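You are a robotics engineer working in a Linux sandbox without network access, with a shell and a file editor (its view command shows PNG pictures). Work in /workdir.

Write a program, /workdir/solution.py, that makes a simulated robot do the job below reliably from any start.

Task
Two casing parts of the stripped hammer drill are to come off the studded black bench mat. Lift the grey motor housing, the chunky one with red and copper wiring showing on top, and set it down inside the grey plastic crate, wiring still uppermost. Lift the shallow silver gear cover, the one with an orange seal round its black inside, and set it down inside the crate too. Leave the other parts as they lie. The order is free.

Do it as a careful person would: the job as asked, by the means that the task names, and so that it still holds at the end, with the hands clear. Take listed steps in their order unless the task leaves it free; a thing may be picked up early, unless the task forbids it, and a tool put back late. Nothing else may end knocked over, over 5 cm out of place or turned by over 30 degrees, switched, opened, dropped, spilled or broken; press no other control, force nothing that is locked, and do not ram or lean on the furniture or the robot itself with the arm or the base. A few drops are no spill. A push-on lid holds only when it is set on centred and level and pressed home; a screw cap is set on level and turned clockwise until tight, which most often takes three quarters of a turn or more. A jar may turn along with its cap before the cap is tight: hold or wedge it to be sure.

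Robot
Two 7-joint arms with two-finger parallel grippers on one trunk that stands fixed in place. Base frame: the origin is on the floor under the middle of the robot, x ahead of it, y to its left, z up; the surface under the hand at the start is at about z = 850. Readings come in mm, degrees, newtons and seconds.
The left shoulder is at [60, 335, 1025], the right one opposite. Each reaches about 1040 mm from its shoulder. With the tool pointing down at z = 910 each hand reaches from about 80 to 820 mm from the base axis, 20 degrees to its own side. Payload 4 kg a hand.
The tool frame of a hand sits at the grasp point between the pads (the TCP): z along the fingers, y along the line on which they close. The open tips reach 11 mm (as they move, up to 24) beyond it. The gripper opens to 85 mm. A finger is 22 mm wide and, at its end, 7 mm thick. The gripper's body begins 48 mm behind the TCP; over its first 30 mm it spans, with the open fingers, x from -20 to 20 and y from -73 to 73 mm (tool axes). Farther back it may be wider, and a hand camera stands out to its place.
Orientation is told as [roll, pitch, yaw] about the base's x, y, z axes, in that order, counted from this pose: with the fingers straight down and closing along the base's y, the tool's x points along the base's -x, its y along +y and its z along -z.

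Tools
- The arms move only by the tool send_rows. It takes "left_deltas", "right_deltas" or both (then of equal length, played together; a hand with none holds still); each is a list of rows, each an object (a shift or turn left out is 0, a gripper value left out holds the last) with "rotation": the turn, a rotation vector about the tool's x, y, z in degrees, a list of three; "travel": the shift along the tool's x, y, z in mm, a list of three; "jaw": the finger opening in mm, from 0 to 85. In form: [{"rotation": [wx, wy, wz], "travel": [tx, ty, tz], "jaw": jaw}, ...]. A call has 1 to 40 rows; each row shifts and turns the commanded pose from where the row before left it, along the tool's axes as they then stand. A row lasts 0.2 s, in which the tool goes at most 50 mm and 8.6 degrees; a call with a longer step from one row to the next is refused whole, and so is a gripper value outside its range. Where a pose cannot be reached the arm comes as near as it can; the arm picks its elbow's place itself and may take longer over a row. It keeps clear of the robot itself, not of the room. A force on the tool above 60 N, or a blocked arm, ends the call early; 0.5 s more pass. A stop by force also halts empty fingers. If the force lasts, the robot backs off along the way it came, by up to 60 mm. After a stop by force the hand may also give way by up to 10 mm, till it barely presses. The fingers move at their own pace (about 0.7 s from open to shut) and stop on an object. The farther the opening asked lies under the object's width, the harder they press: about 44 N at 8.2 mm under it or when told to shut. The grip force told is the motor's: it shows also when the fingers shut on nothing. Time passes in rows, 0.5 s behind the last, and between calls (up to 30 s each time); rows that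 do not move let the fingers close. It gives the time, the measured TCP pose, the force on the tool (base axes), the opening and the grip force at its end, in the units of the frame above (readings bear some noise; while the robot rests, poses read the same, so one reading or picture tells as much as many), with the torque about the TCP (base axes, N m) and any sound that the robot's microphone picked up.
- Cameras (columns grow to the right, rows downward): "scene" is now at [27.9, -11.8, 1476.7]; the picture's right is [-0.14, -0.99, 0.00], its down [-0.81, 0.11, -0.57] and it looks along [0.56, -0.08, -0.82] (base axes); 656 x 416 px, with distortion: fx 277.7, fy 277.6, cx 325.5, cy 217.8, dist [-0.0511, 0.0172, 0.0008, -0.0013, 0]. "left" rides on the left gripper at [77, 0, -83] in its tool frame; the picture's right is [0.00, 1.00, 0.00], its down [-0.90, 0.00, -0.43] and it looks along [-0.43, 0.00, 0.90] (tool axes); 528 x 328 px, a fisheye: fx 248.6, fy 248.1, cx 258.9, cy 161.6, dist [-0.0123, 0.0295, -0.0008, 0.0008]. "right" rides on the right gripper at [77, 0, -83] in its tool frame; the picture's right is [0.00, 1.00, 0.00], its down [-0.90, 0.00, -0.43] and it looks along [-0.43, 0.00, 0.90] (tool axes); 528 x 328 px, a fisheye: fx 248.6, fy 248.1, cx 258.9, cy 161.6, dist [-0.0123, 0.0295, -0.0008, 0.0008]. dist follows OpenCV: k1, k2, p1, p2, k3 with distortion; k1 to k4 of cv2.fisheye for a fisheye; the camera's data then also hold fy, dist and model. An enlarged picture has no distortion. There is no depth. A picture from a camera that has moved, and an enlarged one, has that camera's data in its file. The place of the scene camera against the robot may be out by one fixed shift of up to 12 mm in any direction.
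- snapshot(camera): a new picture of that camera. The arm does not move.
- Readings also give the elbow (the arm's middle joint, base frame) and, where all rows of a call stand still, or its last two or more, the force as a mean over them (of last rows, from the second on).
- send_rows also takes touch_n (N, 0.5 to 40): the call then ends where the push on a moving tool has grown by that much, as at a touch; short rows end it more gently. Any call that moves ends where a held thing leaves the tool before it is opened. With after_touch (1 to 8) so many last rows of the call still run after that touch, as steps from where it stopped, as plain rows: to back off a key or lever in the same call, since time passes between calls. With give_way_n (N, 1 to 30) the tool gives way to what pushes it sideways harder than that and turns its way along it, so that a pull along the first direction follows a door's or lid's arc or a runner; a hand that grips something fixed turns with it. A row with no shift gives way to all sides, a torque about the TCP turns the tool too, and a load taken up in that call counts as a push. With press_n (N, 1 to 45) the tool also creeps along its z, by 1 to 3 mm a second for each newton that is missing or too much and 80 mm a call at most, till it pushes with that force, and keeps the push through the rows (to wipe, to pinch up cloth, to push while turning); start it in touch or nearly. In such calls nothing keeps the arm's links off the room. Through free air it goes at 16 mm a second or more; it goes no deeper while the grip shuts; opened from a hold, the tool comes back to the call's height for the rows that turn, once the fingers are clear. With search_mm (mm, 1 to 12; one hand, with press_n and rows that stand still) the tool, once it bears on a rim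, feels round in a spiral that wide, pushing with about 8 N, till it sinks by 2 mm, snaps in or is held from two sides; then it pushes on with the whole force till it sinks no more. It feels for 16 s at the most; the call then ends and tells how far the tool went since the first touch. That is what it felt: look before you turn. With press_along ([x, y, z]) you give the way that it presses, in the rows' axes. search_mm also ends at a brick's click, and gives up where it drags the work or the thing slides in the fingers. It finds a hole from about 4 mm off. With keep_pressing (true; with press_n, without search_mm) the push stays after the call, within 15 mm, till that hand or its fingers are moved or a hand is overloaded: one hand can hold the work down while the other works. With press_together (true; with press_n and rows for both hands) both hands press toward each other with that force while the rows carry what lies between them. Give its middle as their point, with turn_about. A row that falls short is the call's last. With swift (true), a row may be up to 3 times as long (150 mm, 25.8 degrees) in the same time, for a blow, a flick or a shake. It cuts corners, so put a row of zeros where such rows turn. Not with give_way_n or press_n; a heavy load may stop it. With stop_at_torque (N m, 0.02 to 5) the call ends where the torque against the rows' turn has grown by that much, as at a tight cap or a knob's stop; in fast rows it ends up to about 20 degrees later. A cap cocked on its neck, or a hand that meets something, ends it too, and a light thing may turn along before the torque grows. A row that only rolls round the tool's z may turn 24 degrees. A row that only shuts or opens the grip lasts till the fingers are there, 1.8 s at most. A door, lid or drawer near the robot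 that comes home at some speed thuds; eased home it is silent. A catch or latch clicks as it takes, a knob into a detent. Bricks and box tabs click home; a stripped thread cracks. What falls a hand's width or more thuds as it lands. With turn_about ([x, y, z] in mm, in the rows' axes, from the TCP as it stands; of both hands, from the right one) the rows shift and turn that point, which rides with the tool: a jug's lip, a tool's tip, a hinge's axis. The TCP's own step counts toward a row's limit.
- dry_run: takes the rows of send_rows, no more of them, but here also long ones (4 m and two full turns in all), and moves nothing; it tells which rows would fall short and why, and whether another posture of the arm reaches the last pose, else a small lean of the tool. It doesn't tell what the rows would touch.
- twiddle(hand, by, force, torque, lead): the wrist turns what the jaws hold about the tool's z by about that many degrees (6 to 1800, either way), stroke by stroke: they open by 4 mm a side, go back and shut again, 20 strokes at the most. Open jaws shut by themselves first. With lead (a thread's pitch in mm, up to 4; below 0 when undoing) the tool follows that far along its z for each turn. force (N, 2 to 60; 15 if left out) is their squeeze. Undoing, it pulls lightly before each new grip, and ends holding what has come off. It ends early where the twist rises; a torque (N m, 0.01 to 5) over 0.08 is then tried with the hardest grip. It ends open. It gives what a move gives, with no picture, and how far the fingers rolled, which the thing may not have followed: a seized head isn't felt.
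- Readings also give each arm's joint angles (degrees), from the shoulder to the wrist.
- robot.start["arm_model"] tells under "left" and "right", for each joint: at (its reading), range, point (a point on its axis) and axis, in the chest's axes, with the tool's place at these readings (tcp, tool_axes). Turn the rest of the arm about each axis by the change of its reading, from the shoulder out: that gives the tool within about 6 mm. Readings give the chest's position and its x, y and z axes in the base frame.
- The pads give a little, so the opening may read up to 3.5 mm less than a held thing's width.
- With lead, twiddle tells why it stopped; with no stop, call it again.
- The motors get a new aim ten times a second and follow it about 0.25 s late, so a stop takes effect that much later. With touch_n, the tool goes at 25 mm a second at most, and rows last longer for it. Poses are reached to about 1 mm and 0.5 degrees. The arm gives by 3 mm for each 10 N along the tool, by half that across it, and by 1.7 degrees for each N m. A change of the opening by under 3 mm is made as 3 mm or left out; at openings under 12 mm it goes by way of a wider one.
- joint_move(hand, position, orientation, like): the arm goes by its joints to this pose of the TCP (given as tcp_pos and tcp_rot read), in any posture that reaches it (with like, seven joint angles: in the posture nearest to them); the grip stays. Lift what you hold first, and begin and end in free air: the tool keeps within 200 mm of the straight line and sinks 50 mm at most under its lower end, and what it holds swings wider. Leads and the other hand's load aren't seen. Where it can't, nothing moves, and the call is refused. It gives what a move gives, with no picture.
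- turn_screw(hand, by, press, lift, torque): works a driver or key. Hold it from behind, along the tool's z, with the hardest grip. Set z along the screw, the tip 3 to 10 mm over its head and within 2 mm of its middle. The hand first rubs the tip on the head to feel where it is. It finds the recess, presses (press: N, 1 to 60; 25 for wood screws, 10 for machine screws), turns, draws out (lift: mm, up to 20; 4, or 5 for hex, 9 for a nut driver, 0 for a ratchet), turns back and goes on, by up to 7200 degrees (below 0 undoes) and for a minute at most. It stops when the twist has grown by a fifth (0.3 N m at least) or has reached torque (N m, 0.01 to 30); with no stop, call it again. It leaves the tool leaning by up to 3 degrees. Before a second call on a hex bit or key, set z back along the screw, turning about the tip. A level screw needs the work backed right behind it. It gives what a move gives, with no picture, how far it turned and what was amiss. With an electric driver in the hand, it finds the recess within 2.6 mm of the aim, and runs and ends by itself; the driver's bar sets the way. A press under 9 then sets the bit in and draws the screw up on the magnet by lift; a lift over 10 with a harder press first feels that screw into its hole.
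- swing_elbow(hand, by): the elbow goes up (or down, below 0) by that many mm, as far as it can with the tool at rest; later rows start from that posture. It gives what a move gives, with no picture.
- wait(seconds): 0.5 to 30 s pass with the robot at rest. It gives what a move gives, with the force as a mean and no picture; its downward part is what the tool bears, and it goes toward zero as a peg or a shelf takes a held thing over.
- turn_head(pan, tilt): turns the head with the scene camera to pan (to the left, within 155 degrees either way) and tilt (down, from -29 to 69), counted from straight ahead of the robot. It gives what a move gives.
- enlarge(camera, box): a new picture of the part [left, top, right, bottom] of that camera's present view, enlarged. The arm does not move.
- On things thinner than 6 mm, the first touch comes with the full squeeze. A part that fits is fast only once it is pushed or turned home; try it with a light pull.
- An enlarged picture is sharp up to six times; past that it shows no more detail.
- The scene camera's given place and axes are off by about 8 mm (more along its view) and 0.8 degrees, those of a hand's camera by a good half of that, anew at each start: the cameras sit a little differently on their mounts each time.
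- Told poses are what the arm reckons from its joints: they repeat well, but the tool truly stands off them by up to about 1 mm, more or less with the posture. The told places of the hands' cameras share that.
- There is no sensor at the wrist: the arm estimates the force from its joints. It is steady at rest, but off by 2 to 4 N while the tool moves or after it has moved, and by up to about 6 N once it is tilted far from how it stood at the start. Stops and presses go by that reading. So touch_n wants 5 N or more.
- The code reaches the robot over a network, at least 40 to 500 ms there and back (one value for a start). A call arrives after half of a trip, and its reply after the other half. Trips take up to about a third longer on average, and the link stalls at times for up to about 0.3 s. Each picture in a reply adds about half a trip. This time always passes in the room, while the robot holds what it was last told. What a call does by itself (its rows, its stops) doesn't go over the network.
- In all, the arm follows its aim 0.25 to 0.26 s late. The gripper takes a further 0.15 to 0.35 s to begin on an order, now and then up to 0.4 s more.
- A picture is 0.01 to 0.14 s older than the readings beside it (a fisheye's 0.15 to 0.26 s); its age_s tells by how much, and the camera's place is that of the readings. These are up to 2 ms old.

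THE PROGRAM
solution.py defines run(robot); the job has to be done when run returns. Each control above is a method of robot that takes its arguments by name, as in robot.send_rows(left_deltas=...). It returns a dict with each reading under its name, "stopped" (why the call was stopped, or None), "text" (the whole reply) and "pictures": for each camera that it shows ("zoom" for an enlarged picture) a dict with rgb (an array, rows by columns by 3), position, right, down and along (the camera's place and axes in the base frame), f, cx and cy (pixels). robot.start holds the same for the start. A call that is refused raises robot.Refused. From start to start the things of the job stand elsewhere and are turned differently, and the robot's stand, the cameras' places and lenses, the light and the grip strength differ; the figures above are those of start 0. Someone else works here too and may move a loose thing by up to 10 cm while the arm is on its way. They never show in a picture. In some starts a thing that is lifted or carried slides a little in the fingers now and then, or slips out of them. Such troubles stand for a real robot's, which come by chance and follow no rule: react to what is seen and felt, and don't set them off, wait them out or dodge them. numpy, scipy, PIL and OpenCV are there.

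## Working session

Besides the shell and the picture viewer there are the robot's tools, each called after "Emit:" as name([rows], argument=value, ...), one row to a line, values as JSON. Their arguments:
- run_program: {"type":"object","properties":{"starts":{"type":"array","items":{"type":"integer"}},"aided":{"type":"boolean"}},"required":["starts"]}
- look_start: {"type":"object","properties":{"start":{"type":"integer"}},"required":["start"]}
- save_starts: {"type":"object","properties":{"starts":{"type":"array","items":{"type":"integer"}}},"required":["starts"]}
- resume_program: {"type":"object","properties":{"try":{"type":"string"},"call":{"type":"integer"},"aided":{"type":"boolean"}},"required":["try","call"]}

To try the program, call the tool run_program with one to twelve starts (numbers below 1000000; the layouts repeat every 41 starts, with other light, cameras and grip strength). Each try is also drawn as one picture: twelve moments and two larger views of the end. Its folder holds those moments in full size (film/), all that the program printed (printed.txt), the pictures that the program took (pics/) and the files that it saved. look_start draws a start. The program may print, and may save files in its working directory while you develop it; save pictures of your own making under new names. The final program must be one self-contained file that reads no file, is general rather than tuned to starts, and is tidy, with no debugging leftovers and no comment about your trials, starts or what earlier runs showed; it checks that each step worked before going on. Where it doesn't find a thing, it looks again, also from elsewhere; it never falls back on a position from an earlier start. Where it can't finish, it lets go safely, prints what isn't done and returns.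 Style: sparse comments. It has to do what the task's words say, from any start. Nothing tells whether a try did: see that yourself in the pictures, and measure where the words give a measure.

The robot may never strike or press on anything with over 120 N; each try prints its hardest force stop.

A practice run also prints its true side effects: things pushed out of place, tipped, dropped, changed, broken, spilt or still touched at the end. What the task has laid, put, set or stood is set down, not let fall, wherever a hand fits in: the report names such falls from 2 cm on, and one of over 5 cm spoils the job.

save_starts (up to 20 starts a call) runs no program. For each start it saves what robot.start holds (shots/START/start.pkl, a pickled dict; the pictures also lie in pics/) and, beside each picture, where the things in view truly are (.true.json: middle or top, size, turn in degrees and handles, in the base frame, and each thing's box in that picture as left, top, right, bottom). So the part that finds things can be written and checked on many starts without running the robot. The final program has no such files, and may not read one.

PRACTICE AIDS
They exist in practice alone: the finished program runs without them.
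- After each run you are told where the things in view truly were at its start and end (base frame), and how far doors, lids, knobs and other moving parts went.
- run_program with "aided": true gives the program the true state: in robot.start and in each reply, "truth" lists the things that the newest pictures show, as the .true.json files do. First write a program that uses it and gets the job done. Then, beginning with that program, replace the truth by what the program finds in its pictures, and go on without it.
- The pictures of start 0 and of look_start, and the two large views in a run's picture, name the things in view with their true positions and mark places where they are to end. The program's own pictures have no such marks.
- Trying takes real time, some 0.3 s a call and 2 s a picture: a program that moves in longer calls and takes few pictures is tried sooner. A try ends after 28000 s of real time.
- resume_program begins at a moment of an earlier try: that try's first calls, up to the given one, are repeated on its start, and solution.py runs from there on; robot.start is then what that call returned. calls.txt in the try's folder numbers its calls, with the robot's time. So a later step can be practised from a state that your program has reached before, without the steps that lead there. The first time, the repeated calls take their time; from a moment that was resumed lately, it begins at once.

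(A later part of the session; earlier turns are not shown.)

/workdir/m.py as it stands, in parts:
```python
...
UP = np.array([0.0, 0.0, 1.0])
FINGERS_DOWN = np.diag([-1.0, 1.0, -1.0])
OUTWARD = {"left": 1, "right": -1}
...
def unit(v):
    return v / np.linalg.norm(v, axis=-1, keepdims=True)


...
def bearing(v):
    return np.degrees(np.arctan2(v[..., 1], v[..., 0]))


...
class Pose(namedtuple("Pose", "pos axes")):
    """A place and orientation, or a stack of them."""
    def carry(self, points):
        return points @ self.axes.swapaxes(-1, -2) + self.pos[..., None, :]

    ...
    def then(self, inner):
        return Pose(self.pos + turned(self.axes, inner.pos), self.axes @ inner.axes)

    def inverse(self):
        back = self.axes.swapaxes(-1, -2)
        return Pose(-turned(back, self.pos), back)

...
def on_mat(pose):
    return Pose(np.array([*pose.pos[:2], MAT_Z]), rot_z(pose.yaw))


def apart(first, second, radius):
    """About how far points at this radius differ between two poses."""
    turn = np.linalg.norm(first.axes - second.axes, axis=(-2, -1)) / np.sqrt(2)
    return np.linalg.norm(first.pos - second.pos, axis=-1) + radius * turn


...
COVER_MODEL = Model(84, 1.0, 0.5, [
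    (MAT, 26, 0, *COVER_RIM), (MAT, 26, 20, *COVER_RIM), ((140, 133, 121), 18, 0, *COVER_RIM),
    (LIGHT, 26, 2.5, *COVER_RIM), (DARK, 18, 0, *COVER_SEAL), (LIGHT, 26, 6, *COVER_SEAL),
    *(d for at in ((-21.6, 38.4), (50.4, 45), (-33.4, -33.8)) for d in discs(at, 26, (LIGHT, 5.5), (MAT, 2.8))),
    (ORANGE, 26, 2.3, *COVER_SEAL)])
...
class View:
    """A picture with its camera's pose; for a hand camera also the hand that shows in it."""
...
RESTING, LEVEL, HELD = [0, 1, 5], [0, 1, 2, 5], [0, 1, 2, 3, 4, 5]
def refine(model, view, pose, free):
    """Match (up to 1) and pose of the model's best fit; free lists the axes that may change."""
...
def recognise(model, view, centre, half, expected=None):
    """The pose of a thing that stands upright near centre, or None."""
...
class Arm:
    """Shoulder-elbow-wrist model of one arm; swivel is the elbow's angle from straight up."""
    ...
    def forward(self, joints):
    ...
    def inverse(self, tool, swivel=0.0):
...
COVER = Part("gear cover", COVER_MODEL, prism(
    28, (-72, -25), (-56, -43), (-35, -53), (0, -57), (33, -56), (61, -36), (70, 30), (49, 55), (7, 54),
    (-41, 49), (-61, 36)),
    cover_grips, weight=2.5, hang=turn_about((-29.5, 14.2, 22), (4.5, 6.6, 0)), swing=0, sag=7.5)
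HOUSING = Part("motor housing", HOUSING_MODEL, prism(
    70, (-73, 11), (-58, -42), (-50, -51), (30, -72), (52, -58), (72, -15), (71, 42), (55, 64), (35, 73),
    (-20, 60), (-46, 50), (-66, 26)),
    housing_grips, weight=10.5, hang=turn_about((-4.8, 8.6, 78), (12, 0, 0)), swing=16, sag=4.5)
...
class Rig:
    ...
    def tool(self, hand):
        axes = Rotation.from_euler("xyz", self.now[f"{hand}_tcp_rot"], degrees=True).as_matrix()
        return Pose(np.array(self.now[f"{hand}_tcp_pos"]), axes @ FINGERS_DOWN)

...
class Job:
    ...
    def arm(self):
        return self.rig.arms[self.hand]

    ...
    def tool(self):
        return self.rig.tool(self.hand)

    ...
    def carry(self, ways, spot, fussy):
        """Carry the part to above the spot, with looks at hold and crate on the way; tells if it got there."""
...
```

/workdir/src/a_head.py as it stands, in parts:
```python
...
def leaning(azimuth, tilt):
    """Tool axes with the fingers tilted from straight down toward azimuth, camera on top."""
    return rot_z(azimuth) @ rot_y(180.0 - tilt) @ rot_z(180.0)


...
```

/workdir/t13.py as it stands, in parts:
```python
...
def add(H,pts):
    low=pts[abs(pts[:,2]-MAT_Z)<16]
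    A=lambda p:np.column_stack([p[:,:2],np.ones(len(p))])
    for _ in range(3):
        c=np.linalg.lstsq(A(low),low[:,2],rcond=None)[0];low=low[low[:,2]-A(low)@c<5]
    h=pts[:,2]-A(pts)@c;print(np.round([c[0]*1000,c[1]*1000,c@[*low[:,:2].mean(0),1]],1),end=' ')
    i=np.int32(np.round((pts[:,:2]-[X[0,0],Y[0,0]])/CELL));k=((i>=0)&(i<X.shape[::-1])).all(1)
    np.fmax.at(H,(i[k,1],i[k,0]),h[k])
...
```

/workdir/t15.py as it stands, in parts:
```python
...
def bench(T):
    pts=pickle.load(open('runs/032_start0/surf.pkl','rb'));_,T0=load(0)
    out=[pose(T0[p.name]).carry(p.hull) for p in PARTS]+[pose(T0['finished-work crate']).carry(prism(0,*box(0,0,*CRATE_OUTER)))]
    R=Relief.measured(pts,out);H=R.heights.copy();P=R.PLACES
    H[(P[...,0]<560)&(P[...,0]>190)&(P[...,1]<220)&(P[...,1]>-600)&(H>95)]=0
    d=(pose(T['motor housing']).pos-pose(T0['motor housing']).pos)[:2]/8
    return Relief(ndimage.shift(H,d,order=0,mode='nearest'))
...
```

View /workdir/v/a.png

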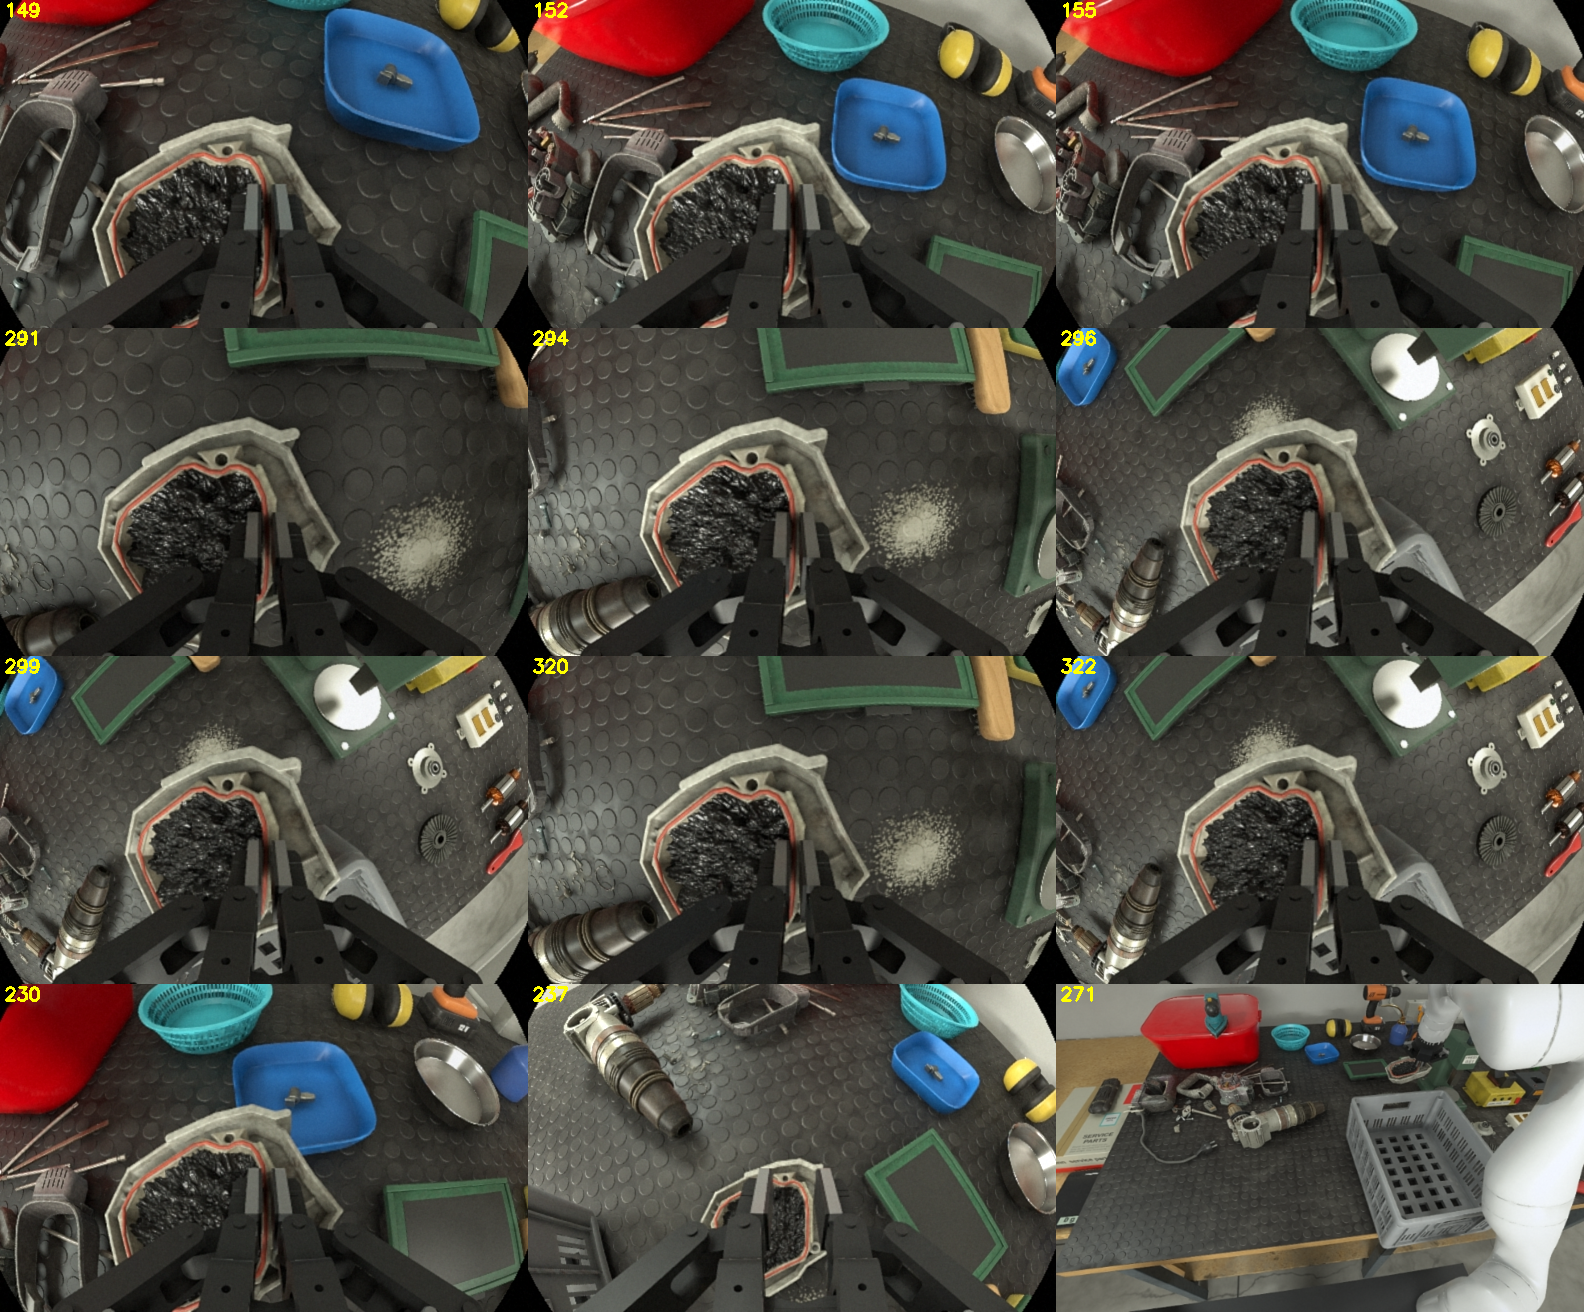

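```bash
cd /workdir && cat > pv.py <<'E'
import numpy as np,glob,json,cv2
from m import *
CAM=np.array([[0,1,0],[-0.9,0,-0.43],[-0.43,0,0.9]],float);CAM=(CAM/np.linalg.norm(CAM,axis=1)[:,None]).T
def load(run,k,opening,offset=(0,0,0)):
    p=glob.glob(f'runs/{run}/pics/{int(k):03d}_*.png')[0];j=json.load(open(p[:-3]+'json'))
    j['rgb']=cv2.imread(p)[...,::-1];j['position']=np.array(j['position'])
    ax=np.column_stack([j[k] for k in('right','down','along')]);A=ax@CAM.T
    if 'scene' in p: return View(j)
    return View(j,offset,Pose(j['position']-A@[77,0,-83],A),opening)
E
cat > t20.py <<'E'
from pv import *
run='040_start118'
for seq in ([149,152,155,157],[173,177,179,181],[227,230],[265,268,270,273],[291,294,296,299],[317,320,322,325],[343,346,348,351]):
    v=load(run,seq[0],5.5)
    c=v.tool.pos*[1,1,0]+[0,0,850]
    pose=recognise(COVER_MODEL,v,c,140)
    print('seen',np.round(pose.pos,1),round(pose.yaw,1))
    level=v.tool.inverse().then(on_mat(pose));hang=level.then(COVER.hang)
    for k in seq[1:]:
        v=load(run,k,5.3);m,p=refine(COVER_MODEL,v,v.tool.then(hang),HELD);hang=v.tool.inverse().then(p)
        g=np.array([[-29.5,14.2,22]])
        d=v.tool.then(level).carry(g)[0]-p.carry(g)[0]
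        print('  ',k,round(m,2),'sag',round((v.tool.then(level).pos-p.pos)[2],1),'at grip',np.round(d,1),'tilt',round(p.tilt,1))
E
python t20.py
```

```text
seen [ 950.8 -108.8  853.2] 147.6
   152 0.64 sag -1.0 at grip [ 2.9  1.4 -6.2] tilt 10.2
   155 0.65 sag 0.8 at grip [ 3.   1.6 -4.8] tilt 12.8
   157 0.65 sag 0.8 at grip [ 2.9  1.6 -4.9] tilt 12.6
seen [ 950.8 -108.5  852.8] 146.7
   177 0.64 sag -0.5 at grip [ 2.7  1.3 -5.7] tilt 10.2
   179 0.64 sag -0.6 at grip [ 2.8  1.4 -5.8] tilt 10.5
   181 0.65 sag -0.6 at grip [ 2.9  1.4 -5.9] tilt 11.2
seen [ 978.6 -133.2  852.7] 128.1
   230 0.68 sag -1.0 at grip [ 3.4  0.6 -6.2] tilt 10.5
seen [ 803.7 -282.5  852. ] 178.3
   268 0.71 sag 1.9 at grip [ 0.1  0.4 -3.2] tilt 8.9
   270 0.74 sag 6.3 at grip [ 1.2  0.1 -3.4] tilt 18.9
   273 0.75 sag 6.2 at grip [ 1.3 -0.  -4.1] tilt 21.3
seen [ 813.7 -263.5  850.6] 119.4
   294 0.69 sag 4.2 at grip [-0.1  0.  -1. ] tilt 9.8
   296 0.7 sag 9.3 at grip [0.3 0.4 1.1] tilt 16.1
   299 0.7 sag 9.0 at grip [0.3 0.4 0.5] tilt 16.6
seen [ 812.4 -263.6  850.7] 120.1
   320 0.69 sag 3.9 at grip [-0.2  0.1 -1.2] tilt 9.5
   322 0.7 sag 7.7 at grip [0.3 0.3 0.2] tilt 14.7
   325 0.71 sag 7.5 at grip [ 0.2  0.3 -0.1] tilt 14.9
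seen [ 811.7 -263.7  850.7] 120.4
   346 0.69 sag 3.7 at grip [-0.1  0.1 -1.5] tilt 9.9
   348 0.7 sag 8.1 at grip [ 0.3  0.4 -0.4] tilt 16.4
   351 0.7 sag 8.7 at grip [0.3 0.5 0.3] tilt 16.4
```

```bash
cd /workdir && ls runs | tr '\n' ' '; cat > t21.py <<'E'
import pickle,sys
from m import *
for run in sys.argv[1:]:
    print(run);P=pickle.load(open(f'runs/{run}/pics.pkl','rb'));level=None;out=''
    for i,(c,_,p,n,T,off) in enumerate(P):
        if c=='scene': continue
        w,F=n[c+'_grip_width'],n[c+'_grip_force']
        if F<8 or w<2:
            if out: print(out)
            out='';level=None;continue
        axes=Rotation.from_euler("xyz",n[f"{c}_tcp_rot"],degrees=True).as_matrix()@FINGERS_DOWN
        tool=Pose(np.array(n[c+'_tcp_pos']),axes);v=View(p,off.get(c,(0,0,0)),tool,w)
        part=COVER if w<20 else HOUSING
        g=np.array([[-29.5,14.2,22]] if w<20 else [[-4.8,8.6,78]])
        if level is None:
            pose=recognise(part.model,v,tool.pos*[1,1,0]+[0,0,850],140)
            if pose is None: continue
            level=tool.inverse().then(on_mat(pose));hang=level.then(part.hang)
            out=f'{part.name[:5]} F{F:.0f} tilt{180-tool.tilt:.0f} z{pose.pos[2]-850:.1f} w{w}:';continue
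        m,q=refine(part.model,v,tool.then(hang),HELD);hang=tool.inverse().then(q)
        out+=f' [{(tool.then(level).pos-q.pos)[2]:.1f} g{(tool.then(level).carry(g)[0]-q.carry(g)[0])[2]:.1f} t{q.tilt:.0f} w{w}]'
E
python t21.py 039_start82 039_start106 039_start107 $(ls runs | grep 033)
```

```text
004_start3 005_start3 006_start3 007_start11 007_start24 008_start13 009_start13 010_start13 011_start13 012_start0 012_start11 012_start14 012_start2 012_start7 013_start13 013_start14 013_start2 013_start7 014_start0 014_start13 014_start2 014_start7 015_start13 015_start14 015_start2 015_start7 016_start13 017_start13 018_start7 019_start2 020_start13 020_start2 020_start42 020_start44 020_start45 020_start47 020_start49 020_start7 021_start14 021_start2 021_start3 021_start5 022_start0 022_start13 022_start24 022_start45 022_start47 022_start8 023_start0 023_start13 023_start45 023_start47 024_start13 024_start2 024_start24 024_start45 024_start47 024_start8 025_start0 025_start3 026_start0 026_start13 026_start2 026_start24 026_start8 027_start13 028_start13 029_start13 030_start13 031_start13 031_start2 031_start3 032_start0 032_start13 032_start19 032_start8 033_start13 033_start8 034_start13 035_start13 036_start13 037_start13 038_start24 039_start106 039_start107 039_start82 040_start113 040_start118 040_start91 040_start97 039_start82
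gear  F31 tilt32 z-1.0 w5.9: [3.5 g-1.1 t8 w5.3] [4.6 g0.2 t9 w5.3]
gear  F30 tilt16 z0.3 w5.9:
gear  F31 tilt11 z0.1 w5.5: [4.4 g-0.2 t9 w5.3] [3.6 g-1.4 t10 w5.3]
motor F30 tilt38 z-0.3 w53.2: [4.3 g4.2 t12 w52.4] [4.2 g4.2 t12 w52.4] [4.7 g4.7 t12 w52.4] [4.6 g4.6 t12 w52.4] [4.3 g4.2 t12 w52.4] [4.7 g4.4 t8 w52.4]
motor F32 tilt10 z0.1 w52.8: [-1.0 g-1.3 t9 w52.8]
motor F32 tilt10 z-0.4 w52.8: [5.2 g4.9 t10 w51.9] [5.5 g5.3 t11 w51.9] [5.0 g4.7 t10 w51.9]
motor F32 tilt10 z-0.2 w52.8: [0.1 g-0.1 t10 w52.8] [7.7 g7.5 t11 w51.7]
039_start106
gear  F25 tilt52 z-1.6 w6.0: [5.0 g0.2 t9 w5.2] [5.1 g0.4 t9 w5.2] [5.2 g0.3 t9 w5.2]
motor F26 tilt52 z0.3 w52.4: [0.9 g1.1 t13 w52.4] [0.8 g0.9 t12 w52.4] [0.7 g0.7 t12 w52.4] [9.3 g9.3 t10 w50.4] [4.9 g5.1 t10 w49.2]
motor F25 tilt10 z1.2 w52.8: [-1.2 g-1.3 t12 w52.8] [-1.0 g-0.9 t12 w52.8]
motor F25 tilt10 z-0.8 w52.8:
motor F26 tilt10 z-1.0 w52.8: [1.7 g1.5 t11 w52.8]
motor F26 tilt14 z-0.9 w52.8:
motor F25 tilt22 z-1.1 w52.8: [1.9 g1.7 t10 w52.8] [2.0 g1.7 t11 w52.8]
039_start107
gear  F29 tilt52 z-1.1 w5.9: [-1.1 g-5.6 t9 w5.2] [5.0 g0.7 t8 w5.2]
gear  F28 tilt22 z-0.8 w5.9: [5.4 g0.6 t9 w5.2] [5.3 g0.1 t10 w5.2]
motor F29 tilt24 z-0.3 w52.9: [0.7 g0.8 t13 w52.9] [1.2 g1.3 t13 w52.9] [1.1 g1.2 t13 w52.9] [-0.2 g0.0 t13 w52.9] [0.1 g0.6 t15 w52.9]
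033_start13
gear  F20 tilt42 z-0.1 w6.1: [-0.7 g-6.5 t11 w5.1] [2.6 g-2.9 t11 w5.1] [7.7 g0.1 t15 w5.1] [7.1 g-0.4 t15 w5.1] [5.3 g-3.2 t17 w5.1]
gear  F20 tilt10 z-1.0 w5.4:
gear  F19 tilt10 z-0.9 w5.4: [5.4 g0.0 t10 w5.1]
gear  F20 tilt10 z-0.8 w5.4: [5.6 g-0.3 t10 w5.1] [5.4 g-0.6 t12 w5.4]
motor F21 tilt54 z0.6 w52.4:
033_start8
gear  F24 tilt32 z-1.4 w6.1: [3.5 g-1.3 t9 w5.1] [4.1 g-0.8 t9 w5.1] [3.9 g-0.9 t9 w5.1] [-0.4 g-6.7 t12 w5.1]
motor F25 tilt54 z-1.0 w52.4: [1.4 g2.9 t18 w52.1] [1.1 g2.5 t17 w52.1] [1.5 g2.5 t16 w52.1] [1.8 g2.6 t15 w52.1] [2.3 g2.4 t11 w52.1]
motor F24 tilt10 z-2.7 w53.2: [1.5 g1.5 t11 w52.8] [1.5 g1.4 t11 w52.8]
```

```bash
cd /workdir && cat > t22.py <<'E'
import pickle,sys,re,json
from m import *
s=pickle.load(open('shots/0/start.pkl','rb'));A={h:Arm(s,h) for h in OUTWARD}
def swivel(arm,q):
    e,w,t=arm.forward(q);span=w-arm.shoulder;side=unit(np.cross(UP,span));up=np.cross(unit(span),side);d=e-arm.shoulder
    return np.degrees(np.arctan2(d@side,d@up)),t,e
if __name__=='__main__':
  for run in sys.argv[1:]:
    print(run);last=None
    for l in open(f'runs/{run}/log.txt'):
        m=re.match(r'([\d.]+) (\w+) (left|right) .* w ([\d.]+) ([\d.]+) q (\[.*?\])',l)
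        if not m: continue
        q=np.array(json.loads(m[6]),float);sw,t,e=swivel(A[m[3]],q)
        if float(m[5])>8 and (last is None or apart(t,last,100)>40):
            print(m[1],m[3],np.round(t.pos).astype(int),'tilt',round(180-t.tilt),'az',round(bearing(t.axes[:,2])),'sw',round(sw),'elb',np.round(e).astype(int),q.astype(int));last=t
E
python t22.py 039_start82 039_start106 039_start107 033_start8 033_start13 032_start19
```

```text
039_start82
165.1 right [ 874 -238  907] tilt 26 az 0 sw 1 elb [ 428 -278 1222] [ 8 62  1 35  3 57 -9]
189.7 right [ 910 -157  895] tilt 40 az -11 sw 0 elb [ 423 -212 1203] [ 18  65   0  38  27  44 -44]
216.1 right [ 906 -167  888] tilt 40 az 17 sw 0 elb [ 424 -272 1229] [  9  61   0  48 -10  32  15]
244.2 right [ 913 -168  926] tilt 32 az 6 sw 0 elb [ 442 -249 1182] [12 68  0 21  4 59 -9]
250.9 right [ 625 -289 1090] tilt 32 az -25 sw 7 elb [ 176 -271 1425] [ 27  18  17  86  17  52 -44]
254.4 right [ 557 -287 1108] tilt 33 az -25 sw 3 elb [ 109 -298 1442] [ 33   8  17  96  24  53 -52]
288.5 right [ 629 -278  898] tilt 15 az 157 sw -2 elb [ 400 -324 1272] [  1  54  -2  50  -5  90 156]
294.4 right [ 615 -284 1025] tilt 16 az 157 sw -3 elb [ 378 -330 1301] [  0  49  -4  37  -4 108 154]
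331.7 right [ 636 -252  895] tilt 11 az -22 sw 1 elb [ 313 -276 1356] [ 12  38   2  82   6  51 -39]
337.8 right [ 634 -252 1098] tilt 11 az -23 sw 1 elb [ 272 -285 1386] [ 12  31   2  56   5  84 -35]
345.0 right [ 387 -417 1103] tilt 10 az 58 sw 1 elb [  75 -331 1445] [ -3   2  22  95 -11  82  83]
350.2 right [ 391 -409  949] tilt 11 az 54 sw 4 elb [ 133 -336 1439] [ -5  10  21 117 -18  53  94]
354.0 right [ 389 -411  906] tilt 10 az 50 sw 5 elb [ 161 -342 1433] [ -7  14  19 122 -21  44  99]
402.0 left [816 188 944] tilt 37 az -8 sw -47 elb [ 339  120 1260] [ 37  56  58  70 -68  45  38]
406.7 left [800 196 983] tilt 37 az -8 sw -47 elb [ 321  126 1284] [ 38  52  60  71 -65  48  36]
408.3 left [ 801  189 1057] tilt 38 az -8 sw -49 elb [ 310  134 1301] [ 38  49  64  63 -60  56  29]
413.1 left [ 573  374 1028] tilt 39 az -7 sw -21 elb [ 157  243 1425] [ 42  18  68 114 -62  38  72]
418.0 left [ 431  246 1004] tilt 38 az -23 sw 8 elb [  14  377 1440] [ 46  -9  37 135 -14  16  28]
425.9 left [ 437   25 1003] tilt 38 az -24 sw 1 elb [ 104  291 1442] [ 42   8  -7 120  44  23 -62]
431.6 left [445  27 961] tilt 39 az -23 sw -1 elb [ 120  256 1435] [ 51  13   4 125  69  15 -88]
471.4 right [456  14 943] tilt 10 az -18 sw 1 elb [ 208 -171 1386] [ 47  31   1  85  10  60 -73]
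476.2 right [ 445   23 1004] tilt 11 az -12 sw 0 elb [ 188 -188 1400] [ 48  27   0  80  10  68 -73]
482.0 right [ 396  -43 1152] tilt 10 az 102 sw -11 elb [ 173 -304 1429] [ 13  16 -30  71  -1  90  57]
508.7 right [395 -15 943] tilt 10 az 89 sw -1 elb [ 188 -237 1415] [ 36  22  -3 100  -8  52  56]
514.6 right [ 390  -28 1147] tilt 11 az 86 sw -1 elb [ 138 -277 1435] [34 13 -4 74 -7 86 53]
554.3 right [393  -8 948] tilt 11 az 82 sw -2 elb [ 182 -241 1418] [ 36  21  -4 101  -8  50  51]
560.1 right [ 389  -27 1141] tilt 10 az 84 sw -2 elb [ 138 -277 1435] [34 13 -5 75 -6 85 47]
565.7 right [ 389 -250 1157] tilt 11 az 32 sw 0 elb [  31 -336 1445] [12 -4  2 91 -4 83 25]
574.7 right [ 391 -251 1009] tilt 11 az 35 sw 0 elb [  60 -330 1446] [ 11   0   2 115  -6  55  27]
578.3 right [ 392 -258  964] tilt 10 az 30 sw 0 elb [  89 -324 1445] [ 11   4   2 120  -5  47  27]
039_start106
122.8 right [ 962 -106  895] tilt 46 az -7 sw -1 elb [ 445 -190 1119] [ 20  77  -1  15  27  48 -36]
142.9 right [ 965 -104  896] tilt 46 az 25 sw 2 elb [ 455 -253 1148] [ 11  73   2  24 -19  39  24]
162.8 right [ 962 -107  880] tilt 51 az 6 sw -2 elb [ 438 -222 1176] [ 16  69  -2  40  26  22 -29]
168.8 right [ 962 -107 1015] tilt 51 az 6 sw -7 elb [ 425 -232 1209] [ 15  64  -8  26  22  41 -19]
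174.3 right [ 776 -238 1091] tilt 52 az -21 sw 16 elb [ 250 -192 1374] [ 36  34  27  77  31  33 -61]
184.0 right [ 592 -374 1102] tilt 51 az -10 sw 2 elb [  78 -317 1445] [ 35   3  37 116  26  12 -31]
187.9 right [ 592 -377  952] tilt 52 az -10 sw 22 elb [ 215 -218 1400] [ 36  27  49 132  28 -27 -41]
191.4 right [ 596 -370  908] tilt 52 az -9 sw 26 elb [ 265 -192 1365] [ 34  36  47 134  23 -37 -40]
240.4 left [876 181 930] tilt 52 az -14 sw 58 elb [ 423  455 1196] [-19  66 -66  73 102  37 -57]
244.5 left [861 184 970] tilt 52 az -15 sw 57 elb [ 407  463 1222] [-21  62 -68  75  97  38 -55]
246.4 left [ 863  188 1045] tilt 52 az -14 sw 60 elb [ 393  458 1248] [-21  58 -73  69  87  44 -44]
249.1 left [ 766  326 1010] tilt 52 az -12 sw 56 elb [ 293  572 1278] [-46  53 -76  95  93  34 -51]
253.1 left [ 545  374 1006] tilt 52 az -19 sw 56 elb [  86  626 1322] [-85  45 -95 129  93  22 -51]
256.8 left [499 143 991] tilt 52 az -43 sw 59 elb [ 239  586 1306] [-55  48 -97 134 108  30 -70]
293.0 left [498 139 944] tilt 10 az -14 sw 0 elb [ 204  266 1415] [ 24  22  -1 100   3  48 -12]
297.3 left [ 485  138 1000] tilt 10 az -15 sw 1 elb [ 172  280 1427] [ 24  17  -2  96   3  57 -12]
302.1 left [ 461 -112  999] tilt 11 az -49 sw 9 elb [ 240  179 1374] [ 40  34 -14  70   9  66  -3]
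306.9 left [ 467 -110  959] tilt 11 az -52 sw 9 elb [ 252  174 1365] [ 39  36 -14  74   9  60  -2]
371.5 right [ 468  -99 1053] tilt 10 az -47 sw 0 elb [ 182 -241 1418] [ 36  21   0  80  10  78 -86]
390.8 right [ 461 -150  946] tilt 14 az -74 sw 1 elb [ 211 -224 1403] [  35   26    2   94   14   65 -115]
432.6 right [ 454 -135  979] tilt 21 az -75 sw 1 elb [ 204 -205 1400] [  41   27    2   88   19   75 -122]
433.9 right [ 453 -130 1107] tilt 21 az -76 sw 1 elb [ 182 -220 1412] [  42   23    3   70   18   96 -115]
438.1 right [ 446 -383 1158] tilt 22 az -49 sw 0 elb [  60 -330 1446] [ 19   0  13  90  18  78 -60]
445.2 right [ 452 -381 1004] tilt 22 az -49 sw 2 elb [ 102 -316 1443] [ 18   6  13 113  21  50 -70]
448.5 right [ 444 -379  965] tilt 22 az -52 sw 2 elb [ 122 -309 1440] [ 19   9  13 118  24  44 -74]
039_start107
127.8 right [ 764 -143  901] tilt 23 az -21 sw 2 elb [ 372 -204 1278] [ 22  53   2  54  16  57 -48]
196.2 left [896 -61 885] tilt 52 az -54 sw -1 elb [ 452  217 1127] [ 16  76   1  23 -44  45  60]
199.8 left [895 -60 926] tilt 52 az -54 sw -2 elb [ 449  219 1141] [ 16  74   2  20 -42  49  56]
200.8 left [892 -59 985] tilt 53 az -53 sw -3 elb [ 442  220 1162] [ 16  71   3  17 -41  53  51]
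205.2 left [ 647 -197  940] tilt 52 az -65 sw 14 elb [ 352  206 1301] [ 23  49 -18  76 -49  18  76]
210.5 left [ 658 -188  880] tilt 52 az -63 sw 23 elb [ 394  228 1260] [ 17  56 -28  78 -49   9  84]
231.9 left [ 656 -203  891] tilt 23 az -65 sw 0 elb [ 358   97 1209] [ 38  64   0  32 -11  64  30]
236.7 left [ 633 -186 1023] tilt 21 az -66 sw 0 elb [ 347  106 1235] [ 38  60   0  16 -10  85  26]
243.9 left [ 354 -209 1108] tilt 22 az -140 sw 16 elb [ 270  120 1322] [ 45  45 -19  33  -9 100  82]
248.2 left [ 355 -198  942] tilt 22 az -146 sw 14 elb [ 289  124 1312] [ 42  47 -18  60  -9  75  90]
251.8 left [ 345 -205  899] tilt 23 az -147 sw 15 elb [ 300  114 1295] [ 42  50 -19  63  -9  70  91]
273.9 left [775 234 960] tilt 25 az -7 sw -37 elb [ 345  179 1295] [ 28  50  47  63 -45  57  24]
279.1 left [ 752  231 1049] tilt 23 az -9 sw -38 elb [ 323  190 1322] [ 28  45  50  55 -41  70  20]
283.3 left [ 533  430 1051] tilt 25 az -37 sw -16 elb [ 196  316 1423] [  6  19  43  93 -39  69  84]
288.5 left [ 390  242 1007] tilt 25 az -35 sw 3 elb [  14  352 1442] [ 25  -7  19 126 -15  40  40]
293.0 left [ 308    5 1141] tilt 25 az -107 sw 0 elb [  89  307 1444] [ 38   5   3  89 -24  79  73]
299.3 left [ 314 -331 1150] tilt 23 az -97 sw 4 elb [ 204   47 1301] [63 49 -4 16 -9 95 29]
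306.7 left [ 311 -331 1006] tilt 24 az -96 sw 3 elb [ 195   77 1333] [ 62  43  -4  55 -11  62  35]
310.8 left [ 320 -336  961] tilt 25 az -95 sw 4 elb [ 204   70 1322] [ 61  45  -5  60 -11  54  37]
033_start8
153.6 left [ 899 -115  891] tilt 50 az -33 sw 1 elb [ 424  153 1141] [26 74 -1 25 -9 32 13]
200.1 right [ 896 -130  898] tilt 39 az -5 sw 1 elb [ 415 -208 1216] [ 19  63   1  41  21  42 -35]
223.6 right [ 899 -126  897] tilt 39 az 17 sw -2 elb [ 420 -253 1229] [12 61 -2 46 -2 34  4]
248.6 right [ 902 -142  929] tilt 32 az 7 sw 1 elb [ 433 -237 1196] [14 66  1 25  3 57 -6]
254.8 right [ 817 -223  945] tilt 31 az 10 sw -2 elb [ 366 -298 1312] [ 6 47 -3 62  1 40  1]
260.7 right [ 565 -351 1096] tilt 31 az -35 sw 5 elb [ 131 -292 1438] [ 28  11  21  94  21  54 -52]
267.6 right [ 363 -385 1107] tilt 32 az -110 sw 3 elb [ 119 -300 1440] [  27    9   14   94   24   95 -126]
272.3 right [ 357 -380  947] tilt 32 az -112 sw 6 elb [ 186 -260 1420] [  29   20   17  113   22   68 -135]
275.7 right [ 357 -382  907] tilt 32 az -110 sw 7 elb [ 210 -247 1409] [  29   24   17  117   23   60 -139]
314.1 left [875 233 924] tilt 53 az -15 sw 59 elb [ 408  500 1189] [-26  67 -67  76 103  32 -54]
318.0 left [877 232 966] tilt 54 az -15 sw 59 elb [ 400  496 1209] [-26  64 -69  74  96  34 -47]
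319.2 left [ 881  233 1014] tilt 54 az -15 sw 62 elb [ 394  493 1222] [-26  62 -73  70  89  38 -40]
325.6 left [ 607  443 1007] tilt 54 az -15 sw 60 elb [ 106  658 1284] [-82  52 -89 118  89  23 -40]
330.0 left [ 495  267 1002] tilt 55 az -44 sw 73 elb [ 123  685 1242] [ -80   59 -103  131   72   25  -16]
335.6 left [ 390   43 1000] tilt 54 az -103 sw 31 elb [ 265  458 1370] [-32  35 -56 112 144 -48 -69]
340.5 left [389  36 954] tilt 55 az -105 sw 34 elb [ 306  467 1338] [-29  42 -54 114 145 -42 -65]
369.0 left [376  11 941] tilt 10 az -90 sw 1 elb [ 179  237 1418] [ 38  21  -3 102  -8  51  56]
373.9 left [ 374   10 1090] tilt 10 az -92 sw 1 elb [ 140  267 1433] [38 14 -3 83 -7 77 52]
380.2 left [ 373 -221 1160] tilt 10 az -57 sw -2 elb [ 207   65 1317] [ 61  46   2  16  -1 108   3]
389.9 left [ 383 -226 1005] tilt 10 az -55 sw -3 elb [ 190   86 1342] [62 41  4 55 -2 74  3]
393.8 left [ 379 -233  957] tilt 10 az -59 sw -2 elb [ 195   77 1333] [62 43  3 60 -2 67  4]
033_start13
140.6 right [ 894 -201  893] tilt 33 az -3 sw 1 elb [ 423 -253 1222] [ 12  62   1  41  10  45 -20]
163.7 right [ 896 -212  922] tilt 42 az -19 sw 0 elb [ 410 -230 1235] [ 16  60   0  45  33  44 -51]
168.3 right [ 791 -305  990] tilt 43 az -32 sw 7 elb [ 326 -238 1338] [ 19  42  10  71  35  41 -67]
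173.7 right [ 560 -332 1092] tilt 41 az -34 sw 2 elb [ 111 -301 1442] [ 30   8  13 104  41  48 -73]
181.8 right [ 637 -349 1036] tilt 42 az -78 sw 14 elb [ 297 -199 1347] [  29   40   20   67   30   78 -100]
184.8 right [ 636 -343  953] tilt 42 az -79 sw 15 elb [ 318 -181 1322] [  30   45   20   74   30   69 -106]
188.5 right [ 637 -347  899] tilt 41 az -79 sw 16 elb [ 335 -171 1301] [  30   49   21   77   29   63 -110]
220.7 right [ 641 -357  894] tilt 10 az 99 sw -1 elb [ 360 -372 1317] [ -8  46  -1  66  -9  71 110]
225.8 right [ 640 -352 1005] tilt 10 az 101 sw -1 elb [ 339 -369 1338] [ -8  42  -2  53  -8  88 107]
254.6 right [ 607 -374  890] tilt 10 az 96 sw -1 elb [ 336 -384 1338] [-11  42  -2  75  -9  66 111]
259.3 right [ 610 -373  930] tilt 10 az 96 sw -1 elb [ 326 -382 1347] [-11  40  -2  71  -9  72 109]
263.9 right [ 615 -342  971] tilt 11 az 35 sw 6 elb [ 277 -326 1386] [  1  31  10  80 -14  62  55]
283.6 right [ 604 -340  894] tilt 10 az 52 sw -1 elb [ 306 -360 1365] [-7 36 -2 86 -9 53 65]
288.2 right [ 601 -342  935] tilt 10 az 51 sw -1 elb [ 287 -358 1378] [-7 33 -2 83 -8 59 64]
294.0 right [ 590 -323 1109] tilt 10 az -37 sw 13 elb [ 235 -273 1403] [ 18  26  24  64  -5  84 -31]
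298.2 right [ 476 -331 1113] tilt 10 az -39 sw 5 elb [ 120 -302 1440] [ 25   9  24  86   3  78 -38]
478.1 left [874 136 929] tilt 54 az -15 sw 58 elb [ 434  430 1189] [-15  67 -66  73 108  38 -64]
482.3 left [877 139 968] tilt 54 az -14 sw 58 elb [ 425  428 1209] [-15  64 -67  71 102  39 -58]
032_start19
```

```bash
cd /workdir && sed -n '194,206p' runs/040_start118/calls.txt | tr '\n' ';'; cat > solution.py <<'E'
def run(robot):
    print({k:v for k,v in robot.start.items() if k not in('pictures','arm_model','text','truth')}, 'arm_model' in robot.start)
E
```

```text
194 407.8 s send_rows;195 409.0 s send_rows;196 409.1 s snapshot;197 414.0 s send_rows;198 415.1 s send_rows;199 415.2 s snapshot;200 420.5 s send_rows;201 423.5 s send_rows;202 425.5 s send_rows;203 426.9 s send_rows;204 428.1 s send_rows;205 428.1 s snapshot;206 447.3 s joint_move;
```

Emit:
resume_program(try="040_start118", call=200)

```text
start 118: the program ran to its end; ended at 421 s after 0 calls; force stops 0; side effects: gear cover is still touched; parts crate is still touched; picture: runs/042_start118/film.png
truly, at the start (base frame, mm): motor housing middle [872.0, 186.0, 894.0], turned -90.0 degrees; parts crate top [406.0, -349.0, 862.0], turned 2.0 degrees; gear cover middle [930.0, -117.0, 865.0], turned -175.0 degrees; finished-work crate middle [406.0, -349.0, 935.0], turned 2.0 degrees; hammer cord middle [630.0, 426.0, 862.0]; small digital scale tare button middle [439.0, 635.0, 759.0], slid to -0.0 (shut 0.0, open 2.0); small digital scale middle [525.0, 690.0, 749.0], turned -90.0 degrees; cord clamp middle [704.0, 380.0, 853.0], turned -90.0 degrees; hammer plug middle [587.0, 265.0, 866.0], turned -60.0 degrees; face gear middle [455.0, -660.0, 857.0], turned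 -90.0 degrees; press ram middle [740.0, -620.0, 1042.0], slid to 0.0 (shut 0.0, open 32.0)
truly, at the end (base frame, mm): motor housing middle [872.0, 186.0, 894.0], turned -90.0 degrees; parts crate top [406.0, -349.0, 862.0], turned 2.0 degrees; gear cover middle [772.0, -285.0, 927.0], turned -175.0 degrees; bit case lid middle [969.0, -370.0, 870.0], turned to -0.0 degrees (shut 0.0, open 170.0); green bit case middle [970.0, -370.0, 858.0], turned 94.0 degrees; wire snap ring middle [769.0, -86.0, 851.0], turned -90.0 degrees; nail brush middle [935.0, -490.0, 867.0], turned 0.0 degrees; flange screw middle [742.0, -2.0, 856.0], turned 115.0 degrees; flange screw middle [817.0, 13.0, 856.0], turned 178.0 degrees; press ram middle [740.0, -620.0, 1042.0], slid to 0.0 (shut 0.0, open 32.0); flange screw middle [792.0, 44.0, 856.0], turned 94.0 degrees; sponge middle [1000.0, -580.0, 866.0]; blue screw tray middle [1123.0, -191.0, 865.0], turned -76.0 degrees; shift lever middle [1123.0, -191.0, 861.0], turned -90.0 degrees; hammer gear case middle [670.0, 6.0, 894.0], turned -67.0 degrees; 160 mm driver bit middle [935.0, 52.0, 853.0], turned 87.0 degrees
truly, parts that move: small digital scale tare button slides from 0 (shut) to 2 (open) mm: -0 at the start, -0 to -0 on the way, -0 at the end; press ram slides from 0 (shut) to 32 (open) mm: 0 at the start, 0 to 0 on the way, 0 at the end; crank gear in the case turns from 0 (shut) to 360 (open) degrees: -0 at the start, -0 to -0 on the way, -0 at the end; hammer armature turns from 0 (shut) to 360 (open) degrees: -0 at the start, -0 to -0 on the way, -0 at the end; bit case lid turns from 0 (shut) to 170 (open) degrees: -0 at the start, -0 to -0 on the way, -0 at the end
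{'stopped': 'stopped in row 14 (right hand): the arm was blocked (upper arm on something outside); the commanded pose is now the measured one', 'time_s': 420.5, 'left_tcp_pos': [285.1, 753.7, 1214.9], 'left_tcp_rot': [-0.1, 14.7, -118.0], 'left_force': [0.4, 0.3, -1.3], 'left_moment': [-0.02, -0.1, 0.14], 'left_grip_width': 85.1, 'left_grip_force': 0.0, 'left_joint angles': [-61.7, 13.3, 0.6, 61.9, -0.1, 90.1, 0.3], 'left_elbow': [100.8, 418.1, 1433.9], 'right_tcp_pos': [796.3, -300.5, 966.9], 'right_tcp_rot': [2.7, 51.6, -113.7], 'right_force': [-3.1, -1.6, -1.8], 'right_moment': [0.1, -0.4, -0.16], 'right_grip_width': 5.3, 'right_grip_force': 21.7, 'right_joint angles': [-36.7, 76.1, -82.8, 48.8, 31.8, 63.3, 62.6], 'right_elbow': [380.0, -581.9, 1131.9], "right joints allow a turn about the tool's z of": [270.0, -120.0], 'the right upper arm leant on something, up to 62 N': '', 'chest position': [-0.0, -0.2, 1024.7], 'chest axes': [[1.0, 0.0001, 0.0001], [-0.0001, 1.0, -0.0001], [-0.0001, 0.0001, 1.0]], 'head pan, tilt': [-8.0, 52.1], 'hardest press of base, trunk or arm so far': '61 N', 'stops so far': 1, 'stopped in row 14 (right hand)': 'the arm was blocked (upper arm on something outside); the commanded pose is now the measured one'} True
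```

```bash
cd /workdir && python - <<'E'
import json,glob,collections,numpy as np
D=collections.defaultdict(dict)
for p in glob.glob('shots/*/pics/*.true.json'):
    j=json.load(open(p));L=j if isinstance(j,list) else j.get('things') or j
    for t in L:
        if 'foot_top_z' in t and t['foot_top_z'][1]>945: D[t['name']][p.split('/')[1]]=t
for n,v in D.items():
    c=np.array([t['centre'] for t in v.values()]);t=list(v.values())[0]
    print(n,len(v),c.min(0),c.max(0),t.get('size'),t['foot_top_z'],t.get('yaw'))
E
cat > t23.py <<'E'
from t22 import *
arm=A['right']
def J(q):
    t=arm.forward(q)[2];cols=[]
    for i in range(7):
        u=arm.forward(q+0.01*np.eye(7)[i])[2]
        cols.append(np.r_[(u.pos-t.pos),Rotation.from_matrix(u.axes@t.axes.T).as_rotvec(degrees=True)*3]/0.01)
    return np.array(cols).T
def follow(q,goals):
    for g in goals:
        for _ in range(30):
            t=arm.forward(q)[2];e=np.r_[g.pos-t.pos,Rotation.from_matrix(g.axes@t.axes.T).as_rotvec(degrees=True)*3]
            e*=min(1,8/np.linalg.norm(e));q=q+np.linalg.pinv(J(q))@e
        print(np.round(q).astype(int),round(swivel(arm,q)[0]),'| sw0',np.round(arm.inverse(g)).astype(int))
    return q
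a=Pose(np.array([977,-161,965.]),leaning(5.,52.));b=Pose(np.array([796,-300,967.]),leaning(66.,52.))
print(swivel(arm,np.array([-36.7,76.1,-82.8,48.8,31.8,63.3,62.6]))[0])
follow(arm.inverse(a),[Pose(a.pos+t*(b.pos-a.pos),leaning(5+61*t,52.)) for t in np.linspace(0,1,8)])
print('turn first');follow(arm.inverse(a),[Pose(a.pos+t*t*(b.pos-a.pos),leaning(5+61*t**.5,52.)) for t in np.linspace(0,1,8)])
print('turn last');follow(arm.inverse(a),[Pose(a.pos+t**.5*(b.pos-a.pos),leaning(5+61*t**2,52.)) for t in np.linspace(0,1,8)])
E
python t23.py
```

```text
finished-work crate 40 [ 284. -452.  935.] [ 513. -234.  935.] [400.0, 300.0, 170.0] [850.0, 1020.0] -90.0
-78.35136566405686
[ 12  64   0  35  12  29 -15] 0 | sw0 [ 12  64   0  35  12  29 -15]
[  3  59 -13  48  11  22   1] -11 | sw0 [  8  59   0  48 -12  22  15]
[ -8  58 -28  55  11  21  17] -24 | sw0 [  3  55   0  55 -39  24  48]
[-18  59 -41  58  11  25  31] -35 | sw0 [ -2  54   0  58 -53  32  70]
[-26  62 -51  59  11  32  44] -45 | sw0 [ -6  54   0  59 -57  42  81]
[-31  65 -58  56  10  42  55] -52 | sw0 [-10  55   0  56 -57  53  89]
[-34  67 -63  52  10  53  64] -57 | sw0 [-14  56   0  52 -56  64  94]
[-35  70 -66  46  10  65  72] -61 | sw0 [-17  59   0  46 -54  75  98]
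turn first
[ 12  64   0  35  12  29 -15] 0 | sw0 [ 12  64   0  35  12  29 -15]
[ -2  69 -30  29   7  37  27] -28 | sw0 [  4  67   0  29 -31  39  40]
[ -5  72 -38  23   4  46  42] -37 | sw0 [  1  70   0  23 -39  49  53]
[ -8  73 -43  21   2  54  52] -41 | sw0 [ -2  71   0  21 -44  57  61]
[-13  72 -46  24   0  58  60] -44 | sw0 [ -5  69   0  24 -48  62  70]
[-18  71 -49  30  -1  61  66] -46 | sw0 [ -9  67   0  30 -51  67  80]
[-25  69 -51  38  -2  63  72] -48 | sw0 [-12  63   0  38 -53  71  89]
[-33  67 -54  46  -3  65  78] -49 | sw0 [-17  59   0  46 -54  75  98]
turn last
[ 12  64   0  35  12  29 -15] 0 | sw0 [ 12  64   0  35  12  29 -15]
[  8  51  -2  64  12  13 -12] -1 | sw0 [ 8 51  0 64  8 13 -9]
[  0  47 -10  72  14   9  -6] -8 | sw0 [  5  47   0  72 -24   9  26]
[-12  47 -24  77  17   8   4] -18 | sw0 [  1  45   0  77 -59  14  68]
[-26  51 -42  78  21  13  16] -32 | sw0 [ -4  44   0  78 -68  24  85]
[-36  58 -58  74  23  24  32] -48 | sw0 [ -9  46   0  74 -66  38  92]
[-40  67 -70  65  23  42  49] -62 | sw0 [-14  51   0  65 -60  55  96]
[-36  73 -76  46  22  67  67] -72 | sw0 [-17  59   0  46 -54  75  98]
```

```bash
cd /workdir && python - <<'E'
import json,glob,collections,numpy as np,re
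S=set()
for p in glob.glob('shots/*/pics/*.true.json'):
    for t in json.load(open(p)):
        if t['name'].startswith('press'): S.add((t['name'],*t['centre']))
print(sorted(S))
Z=collections.defaultdict(list)
for f in glob.glob('runs/03[2-9]*/log.txt'):
    cal=set();hand=None;z=0
    for l in open(f):
        m=re.match(r'[\d.]+ \w+ (left|right) \[[-\d.]+, [-\d.]+, ([\d.]+)\]',l)
        if m: hand,z=m[1],float(m[2])
        if 'calibrate' in l: cal=set(re.findall("'(left|right)'",l))
        m=re.match(r'   saw (gear|motor) +\[.*?\] \(\[[-\d.]+, [-\d.]+, ([\d.]+)\]',l)
        if m and hand in cal:
            h=float(m[2])-850;h-=12*(h>7)
            Z[m[1],'near' if z<(930 if m[1]=='gear' else 975) else 'far'].append(h)
for k,v in Z.items(): print(k,len(v),np.percentile(v,[0,5,50,95,100]).round(1))
E
python - <<'E'
import numpy as np,cv2
h=np.load('/workdir/runs/039_start106/bench.npy')
im=cv2.applyColorMap(np.uint8(np.clip(h/24,0,1)*255),cv2.COLORMAP_JET)[::-1,::-1]
cv2.imwrite('/workdir/v/a.png',cv2.resize(im,None,fx=6,fy=6,interpolation=0))
E
```

```text
Traceback (most recent call last):
  File "<stdin>", line 5, in <module>
TypeError: string indices must be integers, not 'str'
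```

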